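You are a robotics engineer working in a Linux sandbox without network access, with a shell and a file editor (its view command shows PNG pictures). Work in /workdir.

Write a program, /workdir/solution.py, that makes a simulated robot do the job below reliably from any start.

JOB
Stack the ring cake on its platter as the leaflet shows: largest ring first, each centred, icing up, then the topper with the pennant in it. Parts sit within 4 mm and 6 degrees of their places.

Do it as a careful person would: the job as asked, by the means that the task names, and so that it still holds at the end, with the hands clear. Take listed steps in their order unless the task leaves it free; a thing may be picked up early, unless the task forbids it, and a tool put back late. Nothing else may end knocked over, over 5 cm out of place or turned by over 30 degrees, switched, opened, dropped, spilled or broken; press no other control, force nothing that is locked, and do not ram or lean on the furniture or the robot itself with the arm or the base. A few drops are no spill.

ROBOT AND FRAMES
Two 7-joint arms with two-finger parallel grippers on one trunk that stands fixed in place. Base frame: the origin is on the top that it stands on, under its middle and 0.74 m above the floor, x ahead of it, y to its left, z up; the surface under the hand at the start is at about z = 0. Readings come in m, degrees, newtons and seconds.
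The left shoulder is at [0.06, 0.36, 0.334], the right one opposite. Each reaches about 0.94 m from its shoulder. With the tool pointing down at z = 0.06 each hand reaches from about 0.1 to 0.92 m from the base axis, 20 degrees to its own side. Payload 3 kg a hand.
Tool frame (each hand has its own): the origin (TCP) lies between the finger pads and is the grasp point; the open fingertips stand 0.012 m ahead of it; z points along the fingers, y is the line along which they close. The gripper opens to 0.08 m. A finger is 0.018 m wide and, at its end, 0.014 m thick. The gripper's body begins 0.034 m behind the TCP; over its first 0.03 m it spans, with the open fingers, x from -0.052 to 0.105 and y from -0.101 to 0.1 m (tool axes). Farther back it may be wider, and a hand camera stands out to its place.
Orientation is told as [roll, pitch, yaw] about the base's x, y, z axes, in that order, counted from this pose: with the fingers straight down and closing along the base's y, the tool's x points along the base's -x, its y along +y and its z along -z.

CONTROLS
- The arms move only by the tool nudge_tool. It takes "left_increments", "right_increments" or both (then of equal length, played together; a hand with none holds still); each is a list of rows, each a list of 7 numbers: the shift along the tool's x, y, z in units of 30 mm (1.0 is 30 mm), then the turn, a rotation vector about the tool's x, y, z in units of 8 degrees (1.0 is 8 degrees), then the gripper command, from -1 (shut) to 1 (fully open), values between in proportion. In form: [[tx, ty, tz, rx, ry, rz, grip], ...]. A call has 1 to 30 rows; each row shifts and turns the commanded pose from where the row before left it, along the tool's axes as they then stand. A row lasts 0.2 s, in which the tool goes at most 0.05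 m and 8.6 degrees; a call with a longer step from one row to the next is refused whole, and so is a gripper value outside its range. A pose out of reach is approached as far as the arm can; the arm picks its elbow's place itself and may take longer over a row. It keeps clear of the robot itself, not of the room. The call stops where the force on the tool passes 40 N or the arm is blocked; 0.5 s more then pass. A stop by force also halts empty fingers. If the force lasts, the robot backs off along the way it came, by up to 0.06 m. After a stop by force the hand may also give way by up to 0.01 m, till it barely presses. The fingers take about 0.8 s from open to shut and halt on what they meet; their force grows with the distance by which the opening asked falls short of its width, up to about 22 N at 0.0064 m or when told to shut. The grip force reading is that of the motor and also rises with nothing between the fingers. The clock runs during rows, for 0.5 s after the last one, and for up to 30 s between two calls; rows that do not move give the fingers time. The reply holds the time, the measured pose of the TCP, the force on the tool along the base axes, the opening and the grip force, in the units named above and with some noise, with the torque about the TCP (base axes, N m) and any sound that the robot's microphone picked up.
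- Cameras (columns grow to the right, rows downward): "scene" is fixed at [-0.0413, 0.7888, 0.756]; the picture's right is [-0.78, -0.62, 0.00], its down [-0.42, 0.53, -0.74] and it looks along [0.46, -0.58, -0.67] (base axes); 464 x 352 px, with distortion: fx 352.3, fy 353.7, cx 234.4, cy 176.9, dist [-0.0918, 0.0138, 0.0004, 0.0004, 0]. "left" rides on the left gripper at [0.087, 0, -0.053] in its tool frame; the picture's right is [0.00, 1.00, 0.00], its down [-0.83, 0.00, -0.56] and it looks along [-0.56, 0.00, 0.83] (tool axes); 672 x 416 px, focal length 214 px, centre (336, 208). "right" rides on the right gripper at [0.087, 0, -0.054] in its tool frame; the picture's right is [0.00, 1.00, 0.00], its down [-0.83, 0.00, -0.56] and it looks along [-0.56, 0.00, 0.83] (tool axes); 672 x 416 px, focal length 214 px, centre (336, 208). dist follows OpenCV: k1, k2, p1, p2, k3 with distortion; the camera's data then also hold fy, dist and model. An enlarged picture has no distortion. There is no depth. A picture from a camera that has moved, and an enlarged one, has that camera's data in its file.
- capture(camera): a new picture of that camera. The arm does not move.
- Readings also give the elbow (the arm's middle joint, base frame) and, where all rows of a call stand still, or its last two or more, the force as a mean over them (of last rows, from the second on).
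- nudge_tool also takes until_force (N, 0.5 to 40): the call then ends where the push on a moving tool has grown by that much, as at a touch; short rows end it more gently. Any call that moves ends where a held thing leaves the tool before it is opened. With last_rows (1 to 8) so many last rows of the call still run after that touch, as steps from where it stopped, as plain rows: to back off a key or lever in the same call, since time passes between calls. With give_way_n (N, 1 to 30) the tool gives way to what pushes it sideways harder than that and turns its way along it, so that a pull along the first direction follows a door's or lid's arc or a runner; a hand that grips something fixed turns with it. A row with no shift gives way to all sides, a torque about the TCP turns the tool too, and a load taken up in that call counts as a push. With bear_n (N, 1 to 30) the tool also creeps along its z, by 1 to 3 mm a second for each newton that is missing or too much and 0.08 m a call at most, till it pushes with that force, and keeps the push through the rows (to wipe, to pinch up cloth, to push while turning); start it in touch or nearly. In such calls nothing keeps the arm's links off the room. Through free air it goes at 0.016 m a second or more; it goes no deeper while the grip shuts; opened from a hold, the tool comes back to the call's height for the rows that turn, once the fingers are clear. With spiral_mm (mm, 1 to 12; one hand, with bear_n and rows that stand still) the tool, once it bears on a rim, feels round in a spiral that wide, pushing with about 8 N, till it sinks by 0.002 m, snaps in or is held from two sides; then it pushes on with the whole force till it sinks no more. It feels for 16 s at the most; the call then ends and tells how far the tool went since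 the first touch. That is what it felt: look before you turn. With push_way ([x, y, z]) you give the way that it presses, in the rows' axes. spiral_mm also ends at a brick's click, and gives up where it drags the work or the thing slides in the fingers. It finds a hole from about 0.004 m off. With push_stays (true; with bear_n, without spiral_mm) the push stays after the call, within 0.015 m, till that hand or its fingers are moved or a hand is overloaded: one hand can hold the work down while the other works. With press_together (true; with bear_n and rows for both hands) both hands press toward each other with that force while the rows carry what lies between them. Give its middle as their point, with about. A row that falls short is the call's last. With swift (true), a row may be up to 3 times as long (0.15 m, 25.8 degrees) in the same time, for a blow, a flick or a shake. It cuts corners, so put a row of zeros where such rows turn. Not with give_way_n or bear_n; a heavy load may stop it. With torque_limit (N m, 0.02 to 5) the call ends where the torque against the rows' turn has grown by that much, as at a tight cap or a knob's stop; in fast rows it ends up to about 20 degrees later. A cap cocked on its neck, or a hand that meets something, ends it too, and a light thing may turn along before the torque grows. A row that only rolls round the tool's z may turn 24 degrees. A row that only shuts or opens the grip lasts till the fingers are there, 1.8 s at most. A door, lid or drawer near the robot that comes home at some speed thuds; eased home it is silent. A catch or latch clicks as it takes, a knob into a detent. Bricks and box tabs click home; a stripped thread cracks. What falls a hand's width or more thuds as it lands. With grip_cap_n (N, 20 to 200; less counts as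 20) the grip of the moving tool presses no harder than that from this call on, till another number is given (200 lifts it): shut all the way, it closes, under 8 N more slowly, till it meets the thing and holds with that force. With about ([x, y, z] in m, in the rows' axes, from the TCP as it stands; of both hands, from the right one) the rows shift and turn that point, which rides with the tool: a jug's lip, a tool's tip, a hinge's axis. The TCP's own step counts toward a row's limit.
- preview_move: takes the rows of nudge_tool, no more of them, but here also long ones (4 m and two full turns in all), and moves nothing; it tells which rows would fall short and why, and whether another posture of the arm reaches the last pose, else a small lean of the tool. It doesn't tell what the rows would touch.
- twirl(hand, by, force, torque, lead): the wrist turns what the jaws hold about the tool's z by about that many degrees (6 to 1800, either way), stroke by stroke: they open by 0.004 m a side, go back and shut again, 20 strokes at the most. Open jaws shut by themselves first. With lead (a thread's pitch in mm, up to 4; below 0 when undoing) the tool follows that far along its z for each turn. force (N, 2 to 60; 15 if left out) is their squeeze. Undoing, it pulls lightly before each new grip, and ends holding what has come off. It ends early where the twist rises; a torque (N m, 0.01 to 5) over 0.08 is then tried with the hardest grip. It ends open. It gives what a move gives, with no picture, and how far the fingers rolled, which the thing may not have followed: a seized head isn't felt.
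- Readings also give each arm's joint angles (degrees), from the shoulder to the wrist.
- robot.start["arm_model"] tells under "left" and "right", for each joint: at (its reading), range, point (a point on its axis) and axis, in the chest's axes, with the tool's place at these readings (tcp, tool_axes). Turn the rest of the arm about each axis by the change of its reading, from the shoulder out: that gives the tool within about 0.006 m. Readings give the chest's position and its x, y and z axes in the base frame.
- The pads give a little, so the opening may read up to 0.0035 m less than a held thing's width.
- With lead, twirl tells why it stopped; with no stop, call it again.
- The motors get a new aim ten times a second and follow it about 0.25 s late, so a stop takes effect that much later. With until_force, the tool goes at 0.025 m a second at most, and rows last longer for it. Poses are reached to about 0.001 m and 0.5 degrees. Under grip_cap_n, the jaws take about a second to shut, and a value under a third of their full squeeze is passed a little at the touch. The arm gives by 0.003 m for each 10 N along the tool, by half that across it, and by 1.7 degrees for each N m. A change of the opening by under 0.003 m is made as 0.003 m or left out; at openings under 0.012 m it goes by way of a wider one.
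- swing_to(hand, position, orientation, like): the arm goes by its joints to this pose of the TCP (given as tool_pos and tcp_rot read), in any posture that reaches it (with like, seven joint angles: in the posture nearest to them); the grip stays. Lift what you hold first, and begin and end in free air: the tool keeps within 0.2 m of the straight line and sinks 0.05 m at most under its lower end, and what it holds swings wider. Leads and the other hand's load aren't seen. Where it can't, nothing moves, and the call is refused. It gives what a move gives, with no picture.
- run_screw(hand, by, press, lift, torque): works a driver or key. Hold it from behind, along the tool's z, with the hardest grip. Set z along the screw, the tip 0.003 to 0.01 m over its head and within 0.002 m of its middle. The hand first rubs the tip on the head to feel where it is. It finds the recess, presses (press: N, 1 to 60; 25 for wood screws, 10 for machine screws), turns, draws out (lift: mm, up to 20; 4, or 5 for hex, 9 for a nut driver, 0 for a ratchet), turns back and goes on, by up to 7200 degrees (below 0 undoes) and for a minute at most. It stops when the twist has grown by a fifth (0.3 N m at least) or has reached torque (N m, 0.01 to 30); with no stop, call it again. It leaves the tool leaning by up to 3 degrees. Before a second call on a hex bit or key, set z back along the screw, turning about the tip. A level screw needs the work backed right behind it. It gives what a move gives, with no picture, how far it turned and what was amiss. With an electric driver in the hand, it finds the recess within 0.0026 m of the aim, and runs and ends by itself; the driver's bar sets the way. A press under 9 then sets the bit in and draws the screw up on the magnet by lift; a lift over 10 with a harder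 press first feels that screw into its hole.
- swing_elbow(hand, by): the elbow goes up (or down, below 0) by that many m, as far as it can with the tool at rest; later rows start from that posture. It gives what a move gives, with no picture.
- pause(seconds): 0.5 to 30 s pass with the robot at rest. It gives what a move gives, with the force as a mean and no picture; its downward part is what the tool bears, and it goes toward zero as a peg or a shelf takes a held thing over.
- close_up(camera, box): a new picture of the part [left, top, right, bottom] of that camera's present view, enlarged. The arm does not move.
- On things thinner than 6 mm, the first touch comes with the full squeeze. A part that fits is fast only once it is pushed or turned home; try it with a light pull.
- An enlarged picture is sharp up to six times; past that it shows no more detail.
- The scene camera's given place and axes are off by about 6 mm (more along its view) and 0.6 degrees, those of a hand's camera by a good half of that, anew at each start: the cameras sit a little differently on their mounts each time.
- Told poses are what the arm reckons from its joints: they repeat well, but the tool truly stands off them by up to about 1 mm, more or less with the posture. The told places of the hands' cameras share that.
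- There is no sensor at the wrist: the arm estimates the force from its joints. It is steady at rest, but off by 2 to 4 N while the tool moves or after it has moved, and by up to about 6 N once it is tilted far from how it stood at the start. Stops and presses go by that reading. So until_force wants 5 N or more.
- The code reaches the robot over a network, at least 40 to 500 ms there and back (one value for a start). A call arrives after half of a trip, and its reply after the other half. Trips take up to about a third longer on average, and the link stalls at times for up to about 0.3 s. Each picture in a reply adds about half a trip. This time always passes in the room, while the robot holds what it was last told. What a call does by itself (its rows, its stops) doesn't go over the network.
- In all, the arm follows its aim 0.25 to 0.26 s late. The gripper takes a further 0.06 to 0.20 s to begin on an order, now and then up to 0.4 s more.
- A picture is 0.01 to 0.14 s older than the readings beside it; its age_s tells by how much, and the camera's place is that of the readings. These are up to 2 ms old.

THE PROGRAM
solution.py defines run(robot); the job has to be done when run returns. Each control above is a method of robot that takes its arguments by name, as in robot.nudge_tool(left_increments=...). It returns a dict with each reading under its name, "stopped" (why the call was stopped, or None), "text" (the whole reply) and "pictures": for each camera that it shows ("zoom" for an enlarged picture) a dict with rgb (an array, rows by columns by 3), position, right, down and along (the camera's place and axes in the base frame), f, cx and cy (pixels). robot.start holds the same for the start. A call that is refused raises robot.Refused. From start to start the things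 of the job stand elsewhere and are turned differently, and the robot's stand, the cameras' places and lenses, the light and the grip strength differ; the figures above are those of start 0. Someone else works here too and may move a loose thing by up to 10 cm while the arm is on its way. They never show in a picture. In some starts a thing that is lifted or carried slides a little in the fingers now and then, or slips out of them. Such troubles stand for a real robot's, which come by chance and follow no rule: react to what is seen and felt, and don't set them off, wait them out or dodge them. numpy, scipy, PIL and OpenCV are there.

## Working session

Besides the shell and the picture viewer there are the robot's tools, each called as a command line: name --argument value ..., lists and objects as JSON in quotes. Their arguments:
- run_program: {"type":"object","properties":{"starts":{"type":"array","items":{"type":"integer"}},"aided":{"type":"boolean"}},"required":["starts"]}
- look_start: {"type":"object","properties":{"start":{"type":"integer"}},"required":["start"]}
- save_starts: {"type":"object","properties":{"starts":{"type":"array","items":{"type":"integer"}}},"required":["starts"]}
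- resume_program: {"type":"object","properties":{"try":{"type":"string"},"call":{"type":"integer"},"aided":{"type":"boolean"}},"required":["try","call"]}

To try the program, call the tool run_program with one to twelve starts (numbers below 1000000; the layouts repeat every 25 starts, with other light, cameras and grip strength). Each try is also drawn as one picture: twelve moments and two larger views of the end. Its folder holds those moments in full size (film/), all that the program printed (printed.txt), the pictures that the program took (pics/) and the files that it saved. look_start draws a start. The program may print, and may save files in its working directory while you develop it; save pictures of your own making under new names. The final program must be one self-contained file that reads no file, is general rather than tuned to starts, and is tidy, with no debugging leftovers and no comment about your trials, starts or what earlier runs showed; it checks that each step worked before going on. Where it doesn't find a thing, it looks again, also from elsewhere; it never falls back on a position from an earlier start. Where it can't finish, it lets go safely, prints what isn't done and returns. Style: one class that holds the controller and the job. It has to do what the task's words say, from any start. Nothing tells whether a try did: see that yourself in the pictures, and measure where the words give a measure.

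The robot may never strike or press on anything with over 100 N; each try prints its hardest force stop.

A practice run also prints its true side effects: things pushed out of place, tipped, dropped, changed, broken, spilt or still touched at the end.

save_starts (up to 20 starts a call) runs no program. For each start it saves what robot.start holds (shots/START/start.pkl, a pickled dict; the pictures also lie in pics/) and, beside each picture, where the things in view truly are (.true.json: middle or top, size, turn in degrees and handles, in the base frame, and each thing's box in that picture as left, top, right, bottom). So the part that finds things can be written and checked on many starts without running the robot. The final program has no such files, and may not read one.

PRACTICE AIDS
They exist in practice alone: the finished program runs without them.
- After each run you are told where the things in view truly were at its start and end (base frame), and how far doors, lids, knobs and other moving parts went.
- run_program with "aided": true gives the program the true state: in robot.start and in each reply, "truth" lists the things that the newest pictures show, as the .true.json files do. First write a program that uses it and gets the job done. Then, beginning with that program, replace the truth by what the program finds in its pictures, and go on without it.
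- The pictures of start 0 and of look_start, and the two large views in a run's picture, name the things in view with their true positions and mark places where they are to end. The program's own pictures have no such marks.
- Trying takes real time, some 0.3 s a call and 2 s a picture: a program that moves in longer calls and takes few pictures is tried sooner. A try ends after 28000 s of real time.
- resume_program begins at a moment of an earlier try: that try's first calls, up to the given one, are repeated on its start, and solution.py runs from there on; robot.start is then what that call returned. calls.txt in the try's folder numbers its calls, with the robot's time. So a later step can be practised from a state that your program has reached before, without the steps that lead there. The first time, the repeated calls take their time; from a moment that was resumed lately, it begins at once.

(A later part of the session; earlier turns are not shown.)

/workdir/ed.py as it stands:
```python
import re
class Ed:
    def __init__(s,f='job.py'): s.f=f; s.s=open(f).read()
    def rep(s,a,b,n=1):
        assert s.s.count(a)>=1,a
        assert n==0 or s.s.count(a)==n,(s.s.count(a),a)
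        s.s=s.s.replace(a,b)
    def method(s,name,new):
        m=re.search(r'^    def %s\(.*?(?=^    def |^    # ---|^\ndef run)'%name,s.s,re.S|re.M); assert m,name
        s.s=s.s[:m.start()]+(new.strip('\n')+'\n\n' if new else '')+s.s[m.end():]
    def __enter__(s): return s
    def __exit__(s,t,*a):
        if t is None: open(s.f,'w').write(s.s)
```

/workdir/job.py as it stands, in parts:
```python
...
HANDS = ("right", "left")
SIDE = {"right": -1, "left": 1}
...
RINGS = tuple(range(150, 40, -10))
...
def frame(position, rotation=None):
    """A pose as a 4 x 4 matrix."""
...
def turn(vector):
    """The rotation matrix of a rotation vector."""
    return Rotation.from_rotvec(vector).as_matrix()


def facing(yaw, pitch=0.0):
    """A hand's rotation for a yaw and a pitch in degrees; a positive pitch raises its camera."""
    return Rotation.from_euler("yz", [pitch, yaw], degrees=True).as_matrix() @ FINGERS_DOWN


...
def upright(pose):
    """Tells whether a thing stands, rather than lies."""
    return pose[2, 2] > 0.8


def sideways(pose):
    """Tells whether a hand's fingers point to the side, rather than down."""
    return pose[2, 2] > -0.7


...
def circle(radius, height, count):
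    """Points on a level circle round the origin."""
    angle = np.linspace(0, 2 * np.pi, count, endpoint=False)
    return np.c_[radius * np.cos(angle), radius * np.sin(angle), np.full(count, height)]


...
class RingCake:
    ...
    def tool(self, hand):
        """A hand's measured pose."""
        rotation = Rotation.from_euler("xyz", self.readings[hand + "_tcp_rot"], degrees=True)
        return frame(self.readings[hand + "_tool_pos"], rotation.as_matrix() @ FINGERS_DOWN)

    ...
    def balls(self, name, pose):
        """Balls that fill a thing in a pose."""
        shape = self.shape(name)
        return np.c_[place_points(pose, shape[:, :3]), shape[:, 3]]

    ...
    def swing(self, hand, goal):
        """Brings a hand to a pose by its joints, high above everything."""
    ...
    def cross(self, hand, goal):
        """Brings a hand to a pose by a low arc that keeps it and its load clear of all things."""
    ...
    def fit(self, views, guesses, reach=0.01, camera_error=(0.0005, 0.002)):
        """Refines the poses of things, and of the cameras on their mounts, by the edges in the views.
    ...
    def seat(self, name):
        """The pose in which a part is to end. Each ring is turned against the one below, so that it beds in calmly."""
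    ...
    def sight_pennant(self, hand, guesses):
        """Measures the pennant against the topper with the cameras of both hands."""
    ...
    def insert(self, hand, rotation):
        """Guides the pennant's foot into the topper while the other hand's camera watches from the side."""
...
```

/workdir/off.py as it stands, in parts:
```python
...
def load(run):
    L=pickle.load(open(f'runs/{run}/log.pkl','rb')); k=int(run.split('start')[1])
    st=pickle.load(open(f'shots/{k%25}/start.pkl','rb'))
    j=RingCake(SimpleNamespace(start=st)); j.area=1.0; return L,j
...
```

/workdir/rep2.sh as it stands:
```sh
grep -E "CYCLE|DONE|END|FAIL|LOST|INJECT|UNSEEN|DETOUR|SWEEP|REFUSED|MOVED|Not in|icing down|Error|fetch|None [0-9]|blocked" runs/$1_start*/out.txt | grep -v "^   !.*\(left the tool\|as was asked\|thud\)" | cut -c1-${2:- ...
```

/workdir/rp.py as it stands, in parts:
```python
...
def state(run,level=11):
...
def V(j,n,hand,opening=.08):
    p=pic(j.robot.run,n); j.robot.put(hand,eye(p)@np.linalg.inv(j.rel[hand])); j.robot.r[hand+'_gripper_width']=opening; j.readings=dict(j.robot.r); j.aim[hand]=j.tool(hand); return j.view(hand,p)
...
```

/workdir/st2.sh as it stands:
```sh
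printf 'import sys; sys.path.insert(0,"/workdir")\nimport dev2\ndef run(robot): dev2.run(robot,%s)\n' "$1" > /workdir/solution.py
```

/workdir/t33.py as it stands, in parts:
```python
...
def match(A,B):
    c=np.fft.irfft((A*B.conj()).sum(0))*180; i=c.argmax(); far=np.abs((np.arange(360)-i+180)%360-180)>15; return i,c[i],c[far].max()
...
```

```bash
cd /workdir; cmp solution.py job_v10.py && echo "solution = v10"; ls -la --time-style=full-iso runs/070_start249 | head; awk 'length>120{print FILENAME": "FNR}' job.py; grep -n "REFUSED" -A1 runs/070_start249/out.txt | cut -c1-420
```

```text
solution = v10
total 40800
drwxr-xr-x   4 agent agent     4096 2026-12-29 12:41:53.347928404 +0000 .
drwxr-xr-x 221 agent agent    12288 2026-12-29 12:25:16.775886370 +0000 ..
-rw-r--r--   1 agent agent    11947 1970-01-01 00:00:00.000000000 +0000 calls.txt
drwxr-xr-x   2 agent agent     4096 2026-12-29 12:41:53.247928400 +0000 film
-rw-r--r--   1 agent agent  1488989 1970-01-01 00:00:00.000000000 +0000 film.png
-rw-r--r--   1 agent agent 40237747 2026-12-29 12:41:31.047927463 +0000 log.pkl
-rw-r--r--   1 agent agent     4632 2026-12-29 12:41:31.019927462 +0000 out.txt
drwxr-xr-x   2 agent agent     4096 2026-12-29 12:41:31.008196599 +0000 pics
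-rw-r--r--   1 agent agent        0 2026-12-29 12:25:17.107714592 +0000 printed.txt
job.py: 329
42:   REFUSED swing_to {'hand': 'right', 'position': [0.25552651441853996, 0.20533985560595172, 0.32], 'orientation': [0.0, 20.000000000000004, -135.0], 'like': [74.22963786446788, 0.0, 0.0, 120.0, 0.0, 60.0, -152.43215505350747]} it found no way there; nothing moved
43-   ! 694.2 nudge_tool None None ['right hand out of reach, approached as far as the arm can: row 17 (row 17: the arm would meet the other arm; short by 0.008 m and 8.0 degrees)']
```

```bash
cd /workdir && python - <<'E'
from ed import Ed
with Ed() as e:
    e.rep('''    def swing(self, hand, goal):''','''    def swing(self, hand, goal, split=True):''')
    e.rep("""            if not sideways(goal):
                return self.cross(hand, goal)
            halfway = frame(start[:3, 3], facing(-90 * SIDE[hand]))  # the wrist makes a long turn in two parts
            return not np.allclose(start, halfway) and self.swing(hand, halfway) and self.swing(hand, goal)
""","""            if split and (sideways(start) or sideways(goal)):  # the wrist makes a long turn in two parts
                halfway = frame(start[:3, 3], facing(-90 * SIDE[hand]))
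                return self.swing(hand, halfway, split=False) and self.swing(hand, goal, split=False)
            return not sideways(goal) and self.cross(hand, goal)
""")
    e.rep("""        return np.vstack([self.fixtures, *(self.balls(*thing) for thing in self.things.items() if thing[0] not in ignored)])
""","""        things = [self.balls(name, pose) for name, pose in self.things.items() if name not in ignored]
        return np.vstack([self.fixtures, *things])
""")
E
cat > t76.py <<'E'
from crop import *
import crop
L=pickle.load(open('runs/070_start249/log.pkl','rb'))
idx=[i for i,e in enumerate(L) if e['tag'].startswith('sight_pennant') and 'state' in e]; print(idx)
import rp
j=rp.state('069_start249')
for a,b in zip(idx[::2],idx[1::2]):
    st=L[a]['state']
    if any(st['held'].values()): continue
    for k in('things','held','opening'): setattr(j,k,dict(st[k]))
    j.stack=list(st['stack']); vs=[V(j,L,a),V(j,L,b)]; j.aim={h:j.tool(h) for h in HANDS}
    guess=frame(j.seat('pennant')[:3,3],j.things['pennant'][:3,:3]); topper=j.fit(vs,{'topper':(j.things['topper'],(.003,.002,.02))},.005)[0]['topper']
    for lean in [np.zeros(3),*circle(.05,0,6)]:
        g=frame(guess[:3,3],turn(lean)@guess[:3,:3]); p,s,_=j.fit(vs,{'topper':(topper,(.002,.002,.02)),'pennant':(g,(.002,.002,.04))},.002)
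        print(a,np.degrees(g[:2,2]).round(1),'%.2f'%s['pennant'],((p['pennant']-p['topper'])[:3,3]*1000).round(1),np.degrees(p['pennant'][:2,2]).round(1),L[b]['T']['pennant']['centre'],L[b]['T']['pennant']['tilt'])
E
python t76.py
```

```text
[129, 130, 132, 133, 135, 136, 140, 141, 158, 159, 161, 162, 166, 167]
140 [-0.2 -0. ] 0.79 [ 0.5 -3.6  5.3] [-0.5  3.9] [0.3, 0.23, 0.215] 4
140 [-0.2 -2.9] 1.00 [0.1 0.8 5. ] [ 0.1 -3.3] [0.3, 0.23, 0.215] 4
140 [ 2.3 -1.4] 1.00 [0.  0.7 5. ] [ 0.1 -3.2] [0.3, 0.23, 0.215] 4
140 [2.3 1.4] 1.00 [0.  0.5 5. ] [ 0.2 -3. ] [0.3, 0.23, 0.215] 4
140 [-0.2  2.9] 0.77 [ 0.3 -4.   5.3] [-0.2  4.5] [0.3, 0.23, 0.215] 4
140 [-2.6  1.4] 0.78 [ 0.7 -3.6  5.3] [-0.8  3.8] [0.3, 0.23, 0.215] 4
140 [-2.6 -1.4] 0.79 [ 0.8 -3.2  5.2] [-0.9  3.4] [0.3, 0.23, 0.215] 4
166 [-2.4 -3.6] 1.00 [0.1 0.6 5. ] [ 0.2 -2.7] [0.303, 0.23, 0.215] 3
166 [-2.4 -6.5] 1.00 [0.1 0.8 5. ] [ 0.2 -3. ] [0.303, 0.23, 0.215] 3
166 [ 0. -5.] 1.00 [0.  0.7 5. ] [ 0.3 -2.8] [0.303, 0.23, 0.215] 3
166 [ 0.  -2.2] 1.00 [-0.   0.5  5. ] [ 0.4 -2.5] [0.303, 0.23, 0.215] 3
166 [-2.4 -0.8] 1.00 [0.  0.5 5. ] [ 0.3 -2.5] [0.303, 0.23, 0.215] 3
166 [-4.9 -2.2] 0.72 [-1.2 -0.6  4.9] [-2.  -5.1] [0.303, 0.23, 0.215] 3
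166 [-4.9 -5. ] 0.71 [-0.9 -0.3  4.9] [-2.3 -5.5] [0.303, 0.23, 0.215] 3
```

```bash
cd /workdir && python - <<'E'
from ed import Ed
with Ed() as e:
    e.rep("""            guess = frame(seat[:3, 3], self.things[name][:3, :3])
            pose = self.sight_pennant(self.hand, [guess]) if len(self.working) == 2 else None
            self.things[name] = guess if pose is None else pose
""","""            leans = np.vstack([[0, 0, 0], circle(0.05, 0, 6)])  # the stick has play in the socket
            guesses = [frame(seat[:3, 3], turn(lean) @ self.things[name][:3, :3]) for lean in leans]
            pose = self.sight_pennant(self.hand, guesses) if len(self.working) == 2 else None
            self.things[name] = guesses[0] if pose is None else pose
""")
E
awk 'length>120{print FILENAME": "FNR}' job.py; sh st2.sh "'069_start249',11,'topper',7,1,14"
```

```text
(no output)
```

resume_program --try "069_start249" --call 380 --aided true

```text
start 249: the program ran to its end; ended at 1213 s after 460 calls; force stops 0; side effects: none; picture: runs/071_start249/film.png
truly, at the start (base frame, m): almond cake ring middle [0.44, -0.205, 0.012], turned -90.0 degrees; almond cake ring middle [0.445, -0.025, 0.012], turned -90.0 degrees; almond cake ring middle [0.45, 0.495, 0.012], turned -90.0 degrees; almond cake ring middle [0.285, 0.055, 0.012], turned -90.0 degrees; almond cake ring middle [0.31, 0.435, 0.012], turned -90.0 degrees; almond cake ring middle [0.295, -0.09, 0.012], turned -90.0 degrees; almond cake ring middle [0.29, -0.225, 0.012], turned -90.0 degrees; almond cake ring middle [0.47, 0.12, 0.012], turned -90.0 degrees; almond cake ring middle [0.465, 0.36, 0.012], turned -90.0 degrees; almond cake ring middle [0.33, 0.548, 0.012], turned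 -90.0 degrees; almond cake ring middle [0.44, -0.205, 0.012], turned -90.0 degrees; striped cake topper middle [0.485, 0.275, 0.029], turned -90.0 degrees; cake pennant middle [0.485, 0.19, 0.046], turned -90.0 degrees; ring cake leaflet middle [0.63, 0.145, 0.133], turned -90.0 degrees; pastry board middle [0.36, 0.145, 0.013], turned -90.0 degrees; cake platter middle [0.3, 0.25, 0.015], turned -90.0 degrees
truly, at the end (base frame, m): almond cake ring middle [0.3, 0.25, 0.032], turned 10.0 degrees; almond cake ring middle [0.299, 0.249, 0.045], turned -66.0 degrees; almond cake ring middle [0.3, 0.25, 0.058], turned -141.0 degrees; almond cake ring middle [0.3, 0.25, 0.071], turned -96.0 degrees; almond cake ring middle [0.3, 0.25, 0.084], turned -141.0 degrees; almond cake ring middle [0.3, 0.251, 0.097], turned -66.0 degrees; almond cake ring middle [0.3, 0.25, 0.11], turned -80.0 degrees; almond cake ring middle [0.3, 0.25, 0.123], turned -65.0 degrees; almond cake ring middle [0.3, 0.25, 0.136], turned -110.0 degrees; almond cake ring middle [0.3, 0.25, 0.149], turned -156.0 degrees; almond cake ring middle [0.299, 0.25, 0.162], turned -48.0 degrees; striped cake topper middle [0.298, 0.25, 0.178], turned -134.0 degrees; cake pennant middle [0.485, 0.189, 0.046], turned -90.0 degrees
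```

```bash
cd /workdir && cp job_v10.py solution.py; sh rep2.sh 071
```

```text
CYCLE 0 10 574.8
   INJECT topper [0.3014, 0.2509, 0.2341] call 44
   held topper 0.41 UNSEEN [0.3, 0.251, 0.178] tilt 0 yaw -91.0 0.017 0.0
   LOST topper [0.3013, 0.2507, 0.2741] 609.0
CYCLE 1 13 612.4
CYCLE 2 0 643.7
   INJECT topper [0.4851, 0.2754, 0.088] call 96
   held topper 0.30 UNSEEN [0.485, 0.275, 0.029] tilt 0 yaw -82.0 0.0173 0.0
   LOST topper [0.485, 0.2757, 0.128] 676.7
   check topper FAIL 183.1,23.7,-150.0 true 185.0,25.0,-7.0 0 688.2
CYCLE 3 2 730.0
   INJECT topper [0.4586, 0.2713, 0.1284] call 156
   held topper 0.31 UNSEEN [0.424, 0.278, 0.02] tilt 99 yaw -96.0 0.0173 0.1
   LOST topper [0.4585, 0.2715, 0.1688] 763.4
   check topper FAIL 133.0,26.5,-145.2 true 124.0,28.0,-14.0 99 784.3
PLAN topper None 790.2 188
DETOUR topper ('right', ([0.424, 0.278, 0.025], 177, 12), ([0.359, -0.005, 0.025], 85, 12)) 790.2 188
   check topper FAIL 59.4,-265.0,-145.6 true 59.0,-255.0,-14.0 99 838.2
   REFUSED swing_to {'hand': 'right', 'position': [0.254817830040453, 0.205836260036334, 0.32], 'orientation': [0.0, 20.000000000000004, -135.0], 'lik
   REFUSED swing_to {'hand': 'right', 'position': [0.254817830040453, 0.205836260036334, 0.32], 'orientation': [0.0, 20.000000000000004, -135.0], 'lik
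CYCLE 4 3 896.0
   INJECT topper [0.4202, 0.2664, 0.1362] call 265
   held topper 0.13 UNSEEN [0.419, 0.27, 0.026] tilt 0 yaw -117.0 0.0173 0.0
   LOST topper [0.4198, 0.2661, 0.1761] 937.9
   check topper FAIL 117.3,18.6,-150.0 true 119.0,20.0,-10.0 0 949.0
   REFUSED swing_to {'hand': 'right', 'position': [0.25465795574450395, 0.20552050000038144, 0.32], 'orientation': [0.0, 20.000000000000004, -135.0], 
CYCLE 5 11 1000.3
   INJECT topper [0.2988, 0.2505, 0.2348] call 331
   held topper 0.41 UNSEEN [0.299, 0.249, 0.178] tilt 0 yaw -113.0 0.0173 0.1
   LOST topper [0.2995, 0.2507, 0.2744] 1044.0
CYCLE 6 9 1047.5
   INJECT topper [0.3001, 0.2503, 0.239] call 361
   held topper 0.16 UNSEEN [0.443, 0.284, 0.02] tilt 99 yaw -149.0 0.0166 0.1
   LOST topper [0.2999, 0.2505, 0.2788] 1081.9
   see topper 0.15 FALLEN mid [0.3, 0.25, 0.178] tilt 0 head 0 | [0.443, 0.284, 0.02] tilt 99 yaw -149.0 FAIL
   check topper FAIL 147.7,24.3,-145.8 true 143.0,34.0,-14.0 99 1106.6
PLAN topper None 1112.5 397
DETOUR topper ('left', ([0.442, 0.283, 0.025], -37, 12), ([0.359, -0.005, 0.025], -75, 12)) 1112.5 397
   REFUSED swing_to {'hand': 'left', 'position': [0.19, 0.7101999999999999, 0.3541], 'orientation': [0.0, 0.0, 29.999999999999996], 'like': [-69.62356
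   check topper FAIL 63.4,-264.6,-145.7 true 61.0,-255.0,-14.0 99 1162.2
DONE 12 11
END 150:0,0 140:-1,-1 130:0,0 120:0,0 110:0,0 100:0,1 90:0,0 80:0,0 70:0,0 60:0,0 50:-1,0 topper:-2,0 pennant:185,-43/3 1212.5
```

```bash
cd /workdir && cat > t77.py <<'E'
import glob,re
rows=[]
for f in sorted(glob.glob('runs/*/out.txt')):
    L=open(f).read().split('\n')
    for i,l in enumerate(L):
        m=re.match(r'\s+INJECT (\S+) (\[.*?\])',l)
        if not m: continue
        for k in L[i+1:i+60]:
            c=re.match(r'\s+check %s (FAIL)? .*true (\S+) (\d+) '%m[1],k)
            if c: rows.append((f[5:-8],m[1],m[2],[float(x) for x in c[2].split(',')],int(c[3]),any(x.startswith('The cake is') for x in L))); break
from collections import Counter
for grp in (('70','60','50'),tuple(map(str,range(80,160,10))),('topper',),('pennant',)):
    R=[r for r in rows if r[1] in grp]; 
    off=[r for r in R if r[3][0]<-110 or r[3][0]>240 or r[3][2]<-100]; flip=[r for r in R if r[4]>100 and grp[0].isdigit()]
    print(grp[0],len(R),'off board',len(off),'flipped',len(flip))
    for r in off+flip: print('    ',r)
E
python t77.py | cut -c1-150
```

```text
70 20 off board 0 flipped 1
     ('039_start27', '50', '[0.3237, 0.1693, 0.1888]', [51.0, -130.0, -19.6], 180, True)
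80 0 off board 0 flipped 0
topper 18 off board 1 flipped 0
     ('050_start61', 'topper', '[0.3249, 0.2041, 0.2181]', [356.0, 117.0, -17.0], 100, False)
pennant 13 off board 0 flipped 0
```

```bash
cd /workdir && cat > dev3.py <<'E'
import sys; sys.path.insert(0,'/workdir')
import dev
from dev import *
Base=dev.Dev
class Sweeper(Base):
    forced=()
    def pick(s,h,name,grip):
        ok=super().pick(h,name,grip)
        if s.count is not None: s.count=int(s.rng.integers(1,5)); s.inject={**s.inject,name:0}
        return ok
    def plan(s,name,detour=False):
        if name not in RINGS and not upright(s.things[name]) and name not in s.forced:
            if detour: s.forced=(*s.forced,name)
            return None
        return super().plan(name,detour)
    def attempt(s,name):
        first=name not in s.forced; super().attempt(name)
def run(robot):
    dev.Dev=Sweeper; dev.run(robot,{'topper':1,'pennant':1})
E
printf 'import sys; sys.path.insert(0,"/workdir")\nimport dev3\ndef run(robot): dev3.run(robot)\n' > solution.py; cp job.py job_v11a.py; python -c "import solution"
```

```text
(no output)
```

run_program --starts '[249,253,246,250,251,254,256,257]' --aided true

```text
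start 249: the program ran to its end; ended at 1251 s after 771 calls; force stops 0; side effects: none; picture: runs/072_start249/film.png
truly, at the start (base frame, m): almond cake ring middle [0.44, -0.205, 0.012], turned -90.0 degrees; almond cake ring middle [0.445, -0.025, 0.012], turned -90.0 degrees; almond cake ring middle [0.45, 0.495, 0.012], turned -90.0 degrees; almond cake ring middle [0.285, 0.055, 0.012], turned -90.0 degrees; almond cake ring middle [0.31, 0.435, 0.012], turned -90.0 degrees; almond cake ring middle [0.295, -0.09, 0.012], turned -90.0 degrees; almond cake ring middle [0.29, -0.225, 0.012], turned -90.0 degrees; almond cake ring middle [0.47, 0.12, 0.012], turned -90.0 degrees; almond cake ring middle [0.465, 0.36, 0.012], turned -90.0 degrees; almond cake ring middle [0.33, 0.548, 0.012], turned -90.0 degrees; almond cake ring middle [0.44, -0.205, 0.012], turned -90.0 degrees; striped cake topper middle [0.485, 0.275, 0.029], turned -90.0 degrees; cake pennant middle [0.485, 0.19, 0.046], turned -90.0 degrees; ring cake leaflet middle [0.63, 0.145, 0.133], turned -90.0 degrees; pastry board middle [0.36, 0.145, 0.013], turned -90.0 degrees; cake platter middle [0.3, 0.25, 0.015], turned -90.0 degrees
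truly, at the end (base frame, m): almond cake ring middle [0.301, 0.25, 0.032], turned 10.0 degrees; almond cake ring middle [0.3, 0.25, 0.045], turned -65.0 degrees; almond cake ring middle [0.3, 0.25, 0.058], turned -140.0 degrees; almond cake ring middle [0.3, 0.251, 0.071], turned -95.0 degrees; almond cake ring middle [0.299, 0.25, 0.084], turned -140.0 degrees; almond cake ring middle [0.3, 0.25, 0.097], turned -65.0 degrees; almond cake ring middle [0.3, 0.25, 0.11], turned -79.0 degrees; almond cake ring middle [0.3, 0.251, 0.123], turned -64.0 degrees; almond cake ring middle [0.299, 0.25, 0.136], turned -109.0 degrees; almond cake ring middle [0.3, 0.25, 0.149], turned -155.0 degrees; almond cake ring middle [0.3, 0.251, 0.162], turned -49.0 degrees; striped cake topper middle [0.3, 0.251, 0.178], turned -45.0 degrees; cake pennant middle [0.318, 0.261, 0.215], turned 29.0 degrees

start 253: the program ran to its end; ended at 898 s after 613 calls; force stops 0; side effects: none; picture: runs/072_start253/film.png
truly, at the start (base frame, m): almond cake ring middle [0.44, -0.255, 0.012], turned -90.0 degrees; almond cake ring middle [0.445, -0.075, 0.012], turned -90.0 degrees; almond cake ring middle [0.45, 0.445, 0.012], turned -90.0 degrees; almond cake ring middle [0.285, 0.005, 0.012], turned -90.0 degrees; almond cake ring middle [0.31, 0.385, 0.012], turned -90.0 degrees; almond cake ring middle [0.295, -0.14, 0.012], turned -90.0 degrees; almond cake ring middle [0.273, -0.269, 0.012], turned -35.0 degrees; almond cake ring middle [0.47, 0.07, 0.012], turned -90.0 degrees; almond cake ring middle [0.465, 0.31, 0.012], turned -90.0 degrees; almond cake ring middle [0.33, 0.498, 0.012], turned -90.0 degrees; almond cake ring middle [0.44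, -0.255, 0.012], turned -90.0 degrees; striped cake topper middle [0.485, 0.225, 0.029], turned -90.0 degrees; cake pennant middle [0.485, 0.14, 0.046], turned -90.0 degrees; ring cake leaflet middle [0.63, 0.095, 0.133], turned -90.0 degrees; cake platter middle [0.3, 0.2, 0.015], turned -90.0 degrees; pastry board middle [0.36, 0.095, 0.013], turned -90.0 degrees
truly, at the end (base frame, m): almond cake ring middle [0.3, 0.199, 0.032], turned -30.0 degrees; almond cake ring middle [0.3, 0.199, 0.045], turned -45.0 degrees; almond cake ring middle [0.299, 0.2, 0.058], turned -150.0 degrees; almond cake ring middle [0.3, 0.2, 0.071], turned -75.0 degrees; almond cake ring middle [0.3, 0.199, 0.084], turned -120.0 degrees; almond cake ring middle [0.3, 0.2, 0.097], turned -74.0 degrees; almond cake ring middle [0.301, 0.2, 0.11], turned 0.0 degrees; almond cake ring middle [0.301, 0.2, 0.123], turned -76.0 degrees; almond cake ring middle [0.301, 0.199, 0.136], turned -121.0 degrees; almond cake ring middle [0.3, 0.2, 0.149], turned -136.0 degrees; almond cake ring middle [0.301, 0.2, 0.162], turned -33.0 degrees; striped cake topper middle [0.301, 0.199, 0.178], turned 163.0 degrees; cake pennant middle [0.288, 0.184, 0.215], turned -130.0 degrees

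start 246: the program ran to its end; ended at 1343 s after 734 calls; force stops 0; side effects: none; picture: runs/072_start246/film.png
truly, at the start (base frame, m): almond cake ring middle [0.44, -0.205, 0.012], turned -90.0 degrees; almond cake ring middle [0.445, -0.025, 0.012], turned -90.0 degrees; almond cake ring middle [0.45, 0.495, 0.012], turned -90.0 degrees; almond cake ring middle [0.285, 0.055, 0.012], turned -90.0 degrees; almond cake ring middle [0.31, 0.435, 0.012], turned -90.0 degrees; almond cake ring middle [0.295, -0.09, 0.012], turned -90.0 degrees; almond cake ring middle [0.29, -0.225, 0.012], turned -90.0 degrees; almond cake ring middle [0.47, 0.12, 0.012], turned -90.0 degrees; almond cake ring middle [0.465, 0.36, 0.012], turned -90.0 degrees; almond cake ring middle [0.33, 0.548, 0.012], turned -90.0 degrees; almond cake ring middle [0.44, -0.205, 0.012], turned -90.0 degrees; striped cake topper middle [0.485, 0.275, 0.029], turned -90.0 degrees; cake pennant middle [0.485, 0.19, 0.046], turned -90.0 degrees; ring cake leaflet middle [0.63, 0.145, 0.133], turned -90.0 degrees; cake platter middle [0.3, 0.25, 0.015], turned -90.0 degrees
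truly, at the end (base frame, m): almond cake ring middle [0.299, 0.25, 0.032], turned 10.0 degrees; almond cake ring middle [0.299, 0.25, 0.045], turned -65.0 degrees; almond cake ring middle [0.3, 0.25, 0.058], turned -140.0 degrees; almond cake ring middle [0.3, 0.249, 0.071], turned -95.0 degrees; almond cake ring middle [0.3, 0.249, 0.084], turned -140.0 degrees; almond cake ring middle [0.3, 0.249, 0.097], turned -65.0 degrees; almond cake ring middle [0.299, 0.25, 0.11], turned -80.0 degrees; almond cake ring middle [0.3, 0.25, 0.123], turned -66.0 degrees; almond cake ring middle [0.3, 0.25, 0.136], turned -111.0 degrees; almond cake ring middle [0.3, 0.25, 0.149], turned -157.0 degrees; almond cake ring middle [0.3, 0.25, 0.162], turned -81.0 degrees; striped cake topper middle [0.3, 0.25, 0.178], turned -48.0 degrees; cake pennant middle [0.481, 0.26, 0.007], turned 128.0 degrees

start 250: the program ran to its end; ended at 1103 s after 664 calls; force stops 0; side effects: none; picture: runs/072_start250/film.png
truly, at the start (base frame, m): almond cake ring middle [0.44, -0.205, 0.012], turned -90.0 degrees; almond cake ring middle [0.445, -0.025, 0.012], turned -90.0 degrees; almond cake ring middle [0.45, 0.495, 0.012], turned -90.0 degrees; almond cake ring middle [0.285, 0.055, 0.012], turned -90.0 degrees; almond cake ring middle [0.31, 0.435, 0.012], turned -90.0 degrees; almond cake ring middle [0.295, -0.09, 0.012], turned -90.0 degrees; almond cake ring middle [0.306, -0.211, 0.012], turned 1.0 degrees; almond cake ring middle [0.47, 0.12, 0.012], turned -90.0 degrees; almond cake ring middle [0.465, 0.36, 0.012], turned -90.0 degrees; almond cake ring middle [0.33, 0.548, 0.012], turned -90.0 degrees; almond cake ring middle [0.44, -0.205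, 0.012], turned -90.0 degrees; striped cake topper middle [0.485, 0.275, 0.029], turned -90.0 degrees; cake pennant middle [0.485, 0.19, 0.046], turned -90.0 degrees; ring cake leaflet middle [0.63, 0.145, 0.133], turned -90.0 degrees; pastry board middle [0.36, 0.145, 0.013], turned -90.0 degrees; cake platter middle [0.3, 0.25, 0.015], turned -90.0 degrees
truly, at the end (base frame, m): almond cake ring middle [0.3, 0.249, 0.032], turned 10.0 degrees; almond cake ring middle [0.3, 0.249, 0.045], turned -65.0 degrees; almond cake ring middle [0.299, 0.25, 0.058], turned -140.0 degrees; almond cake ring middle [0.3, 0.25, 0.071], turned -95.0 degrees; almond cake ring middle [0.3, 0.25, 0.084], turned -140.0 degrees; almond cake ring middle [0.301, 0.25, 0.097], turned -65.0 degrees; almond cake ring middle [0.3, 0.25, 0.11], turned 9.0 degrees; almond cake ring middle [0.3, 0.25, 0.123], turned -66.0 degrees; almond cake ring middle [0.3, 0.25, 0.136], turned -112.0 degrees; almond cake ring middle [0.3, 0.25, 0.149], turned -158.0 degrees; almond cake ring middle [0.3, 0.25, 0.162], turned -83.0 degrees; striped cake topper middle [0.3, 0.25, 0.178], turned 13.0 degrees; cake pennant middle [0.285, 0.238, 0.216], turned -140.0 degrees

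start 251: the program ran to its end; ended at 1121 s after 680 calls; force stops 0; side effects: none; picture: runs/072_start251/film.png
truly, at the start (base frame, m): almond cake ring middle [0.44, -0.205, 0.012], turned -90.0 degrees; almond cake ring middle [0.445, -0.025, 0.012], turned -90.0 degrees; almond cake ring middle [0.45, 0.495, 0.012], turned -90.0 degrees; almond cake ring middle [0.285, 0.055, 0.012], turned -90.0 degrees; almond cake ring middle [0.31, 0.435, 0.012], turned -90.0 degrees; almond cake ring middle [0.295, -0.09, 0.012], turned -90.0 degrees; almond cake ring middle [0.274, -0.222, 0.012], turned 20.0 degrees; almond cake ring middle [0.47, 0.12, 0.012], turned -90.0 degrees; almond cake ring middle [0.446, 0.347, 0.012], turned -2.0 degrees; almond cake ring middle [0.33, 0.548, 0.012], turned -90.0 degrees; almond cake ring middle [0.44, -0.205, 0.012], turned -90.0 degrees; striped cake topper middle [0.485, 0.275, 0.029], turned -90.0 degrees; cake pennant middle [0.485, 0.19, 0.046], turned -90.0 degrees; ring cake leaflet middle [0.63, 0.145, 0.133], turned -90.0 degrees; cake platter middle [0.3, 0.25, 0.015], turned -90.0 degrees; pastry board middle [0.36, 0.145, 0.013], turned -90.0 degrees
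truly, at the end (base frame, m): almond cake ring middle [0.3, 0.249, 0.032], turned 10.0 degrees; almond cake ring middle [0.3, 0.249, 0.045], turned -65.0 degrees; almond cake ring middle [0.299, 0.25, 0.058], turned -140.0 degrees; almond cake ring middle [0.3, 0.25, 0.071], turned -95.0 degrees; almond cake ring middle [0.299, 0.25, 0.084], turned -139.0 degrees; almond cake ring middle [0.3, 0.25, 0.097], turned -65.0 degrees; almond cake ring middle [0.3, 0.25, 0.11], turned 41.0 degrees; almond cake ring middle [0.301, 0.25, 0.123], turned -65.0 degrees; almond cake ring middle [0.3, 0.25, 0.136], turned -21.0 degrees; almond cake ring middle [0.3, 0.251, 0.149], turned -156.0 degrees; almond cake ring middle [0.3, 0.25, 0.162], turned -51.0 degrees; striped cake topper middle [0.3, 0.25, 0.178], turned 139.0 degrees; cake pennant middle [0.317, 0.261, 0.215], turned 32.0 degrees

start 254: the program ran to its end; ended at 1184 s after 638 calls; force stops 0; side effects: none; picture: runs/072_start254/film.png
truly, at the start (base frame, m): almond cake ring middle [0.44, -0.255, 0.012], turned -90.0 degrees; almond cake ring middle [0.445, -0.075, 0.012], turned -90.0 degrees; almond cake ring middle [0.506, 0.445, 0.012], turned 73.0 degrees; almond cake ring middle [0.285, 0.005, 0.012], turned -90.0 degrees; almond cake ring middle [0.31, 0.385, 0.012], turned -90.0 degrees; almond cake ring middle [0.295, -0.14, 0.012], turned -90.0 degrees; almond cake ring middle [0.293, -0.257, 0.012], turned -88.0 degrees; almond cake ring middle [0.47, 0.07, 0.012], turned -90.0 degrees; almond cake ring middle [0.465, 0.31, 0.012], turned -90.0 degrees; almond cake ring middle [0.33, 0.498, 0.012], turned -90.0 degrees; almond cake ring middle [0.44, -0.255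, 0.012], turned -90.0 degrees; striped cake topper middle [0.485, 0.225, 0.029], turned -90.0 degrees; cake pennant middle [0.485, 0.14, 0.046], turned -90.0 degrees; ring cake leaflet middle [0.63, 0.095, 0.133], turned -90.0 degrees; yellow t-shirt middle [0.356, -0.425, 0.045], its own corners (two of the hem, then the upper outer ends) [[0.354, -0.488, 0.007], [0.351, -0.436, 0.006], [0.452, -0.369, 0.006], [0.273, -0.474, 0.006]], the middle of its top edge [0.38, -0.372, 0.021], 16% lying open; pastry board middle [0.36, 0.095, 0.013], turned -90.0 degrees
truly, at the end (base frame, m): almond cake ring middle [0.3, 0.2, 0.032], turned -30.0 degrees; almond cake ring middle [0.3, 0.2, 0.045], turned -45.0 degrees; almond cake ring middle [0.3, 0.2, 0.058], turned 30.0 degrees; almond cake ring middle [0.3, 0.2, 0.071], turned -75.0 degrees; almond cake ring middle [0.3, 0.2, 0.084], turned -120.0 degrees; almond cake ring middle [0.3, 0.2, 0.097], turned -75.0 degrees; almond cake ring middle [0.301, 0.2, 0.11], turned -59.0 degrees; almond cake ring middle [0.3, 0.201, 0.123], turned -75.0 degrees; almond cake ring middle [0.3, 0.201, 0.136], turned -121.0 degrees; almond cake ring middle [0.3, 0.201, 0.149], turned -136.0 degrees; almond cake ring middle [0.3, 0.201, 0.162], turned -35.0 degrees; striped cake topper middle [0.3, 0.201, 0.178], turned -84.0 degrees; cake pennant middle [0.317, 0.212, 0.215], turned 30.0 degrees

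start 256: the program ran to its end; ended at 1061 s after 665 calls; force stops 0; side effects: none; picture: runs/072_start256/film.png
truly, at the start (base frame, m): almond cake ring middle [0.44, -0.205, 0.012], turned -90.0 degrees; almond cake ring middle [0.445, -0.025, 0.012], turned -90.0 degrees; almond cake ring middle [0.45, 0.495, 0.012], turned -90.0 degrees; almond cake ring middle [0.285, 0.055, 0.012], turned -90.0 degrees; almond cake ring middle [0.31, 0.435, 0.012], turned -90.0 degrees; almond cake ring middle [0.295, -0.09, 0.012], turned -90.0 degrees; almond cake ring middle [0.29, -0.225, 0.012], turned -90.0 degrees; almond cake ring middle [0.47, 0.12, 0.012], turned -90.0 degrees; almond cake ring middle [0.465, 0.36, 0.012], turned -90.0 degrees; almond cake ring middle [0.33, 0.548, 0.012], turned -90.0 degrees; almond cake ring middle [0.44, -0.205, 0.012], turned -90.0 degrees; striped cake topper middle [0.485, 0.275, 0.029], turned -90.0 degrees; cake pennant middle [0.485, 0.19, 0.046], turned -90.0 degrees; ring cake leaflet middle [0.635, 0.153, 0.133], turned -90.0 degrees; cake platter middle [0.3, 0.25, 0.015], turned -90.0 degrees; pastry board middle [0.36, 0.145, 0.013], turned -90.0 degrees
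truly, at the end (base frame, m): almond cake ring middle [0.3, 0.251, 0.032], turned 10.0 degrees; almond cake ring middle [0.299, 0.249, 0.045], turned -65.0 degrees; almond cake ring middle [0.3, 0.25, 0.058], turned -140.0 degrees; almond cake ring middle [0.299, 0.25, 0.071], turned -95.0 degrees; almond cake ring middle [0.3, 0.249, 0.084], turned -140.0 degrees; almond cake ring middle [0.3, 0.249, 0.097], turned -65.0 degrees; almond cake ring middle [0.299, 0.25, 0.11], turned -79.0 degrees; almond cake ring middle [0.3, 0.251, 0.123], turned -66.0 degrees; almond cake ring middle [0.3, 0.25, 0.136], turned -110.0 degrees; almond cake ring middle [0.3, 0.25, 0.149], turned -156.0 degrees; almond cake ring middle [0.299, 0.251, 0.162], turned -53.0 degrees; striped cake topper middle [0.299, 0.251, 0.178], turned 104.0 degrees; cake pennant middle [0.316, 0.261, 0.215], turned 29.0 degrees

start 257: the program ran to its end; ended at 1217 s after 683 calls; force stops 0; side effects: none; picture: runs/072_start257/film.png
truly, at the start (base frame, m): almond cake ring middle [0.44, -0.205, 0.012], turned -90.0 degrees; almond cake ring middle [0.445, -0.025, 0.012], turned -90.0 degrees; almond cake ring middle [0.511, 0.494, 0.012], turned -79.0 degrees; almond cake ring middle [0.285, 0.055, 0.012], turned -90.0 degrees; almond cake ring middle [0.31, 0.435, 0.012], turned -90.0 degrees; almond cake ring middle [0.295, -0.09, 0.012], turned -90.0 degrees; almond cake ring middle [0.271, -0.213, 0.012], turned -117.0 degrees; almond cake ring middle [0.47, 0.12, 0.012], turned -90.0 degrees; almond cake ring middle [0.46, 0.348, 0.012], turned -172.0 degrees; almond cake ring middle [0.338, 0.576, 0.012], turned -93.0 degrees; almond cake ring middle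 [0.44, -0.205, 0.012], turned -90.0 degrees; striped cake topper middle [0.485, 0.275, 0.029], turned -90.0 degrees; cake pennant middle [0.485, 0.19, 0.046], turned -90.0 degrees; ring cake leaflet middle [0.63, 0.145, 0.133], turned -90.0 degrees; cake platter middle [0.3, 0.25, 0.015], turned -90.0 degrees; pastry board middle [0.36, 0.145, 0.013], turned -90.0 degrees
truly, at the end (base frame, m): almond cake ring middle [0.3, 0.249, 0.032], turned 0.0 degrees; almond cake ring middle [0.3, 0.249, 0.045], turned -45.0 degrees; almond cake ring middle [0.3, 0.25, 0.058], turned -120.0 degrees; almond cake ring middle [0.3, 0.25, 0.071], turned -75.0 degrees; almond cake ring middle [0.3, 0.25, 0.084], turned -120.0 degrees; almond cake ring middle [0.3, 0.25, 0.097], turned -75.0 degrees; almond cake ring middle [0.3, 0.249, 0.11], turned -89.0 degrees; almond cake ring middle [0.3, 0.249, 0.123], turned -74.0 degrees; almond cake ring middle [0.3, 0.251, 0.136], turned -178.0 degrees; almond cake ring middle [0.299, 0.251, 0.149], turned -164.0 degrees; almond cake ring middle [0.3, 0.25, 0.162], turned -30.0 degrees; striped cake topper middle [0.301, 0.249, 0.178], turned -43.0 degrees; cake pennant middle [0.319, 0.26, 0.215], turned 31.0 degrees
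```

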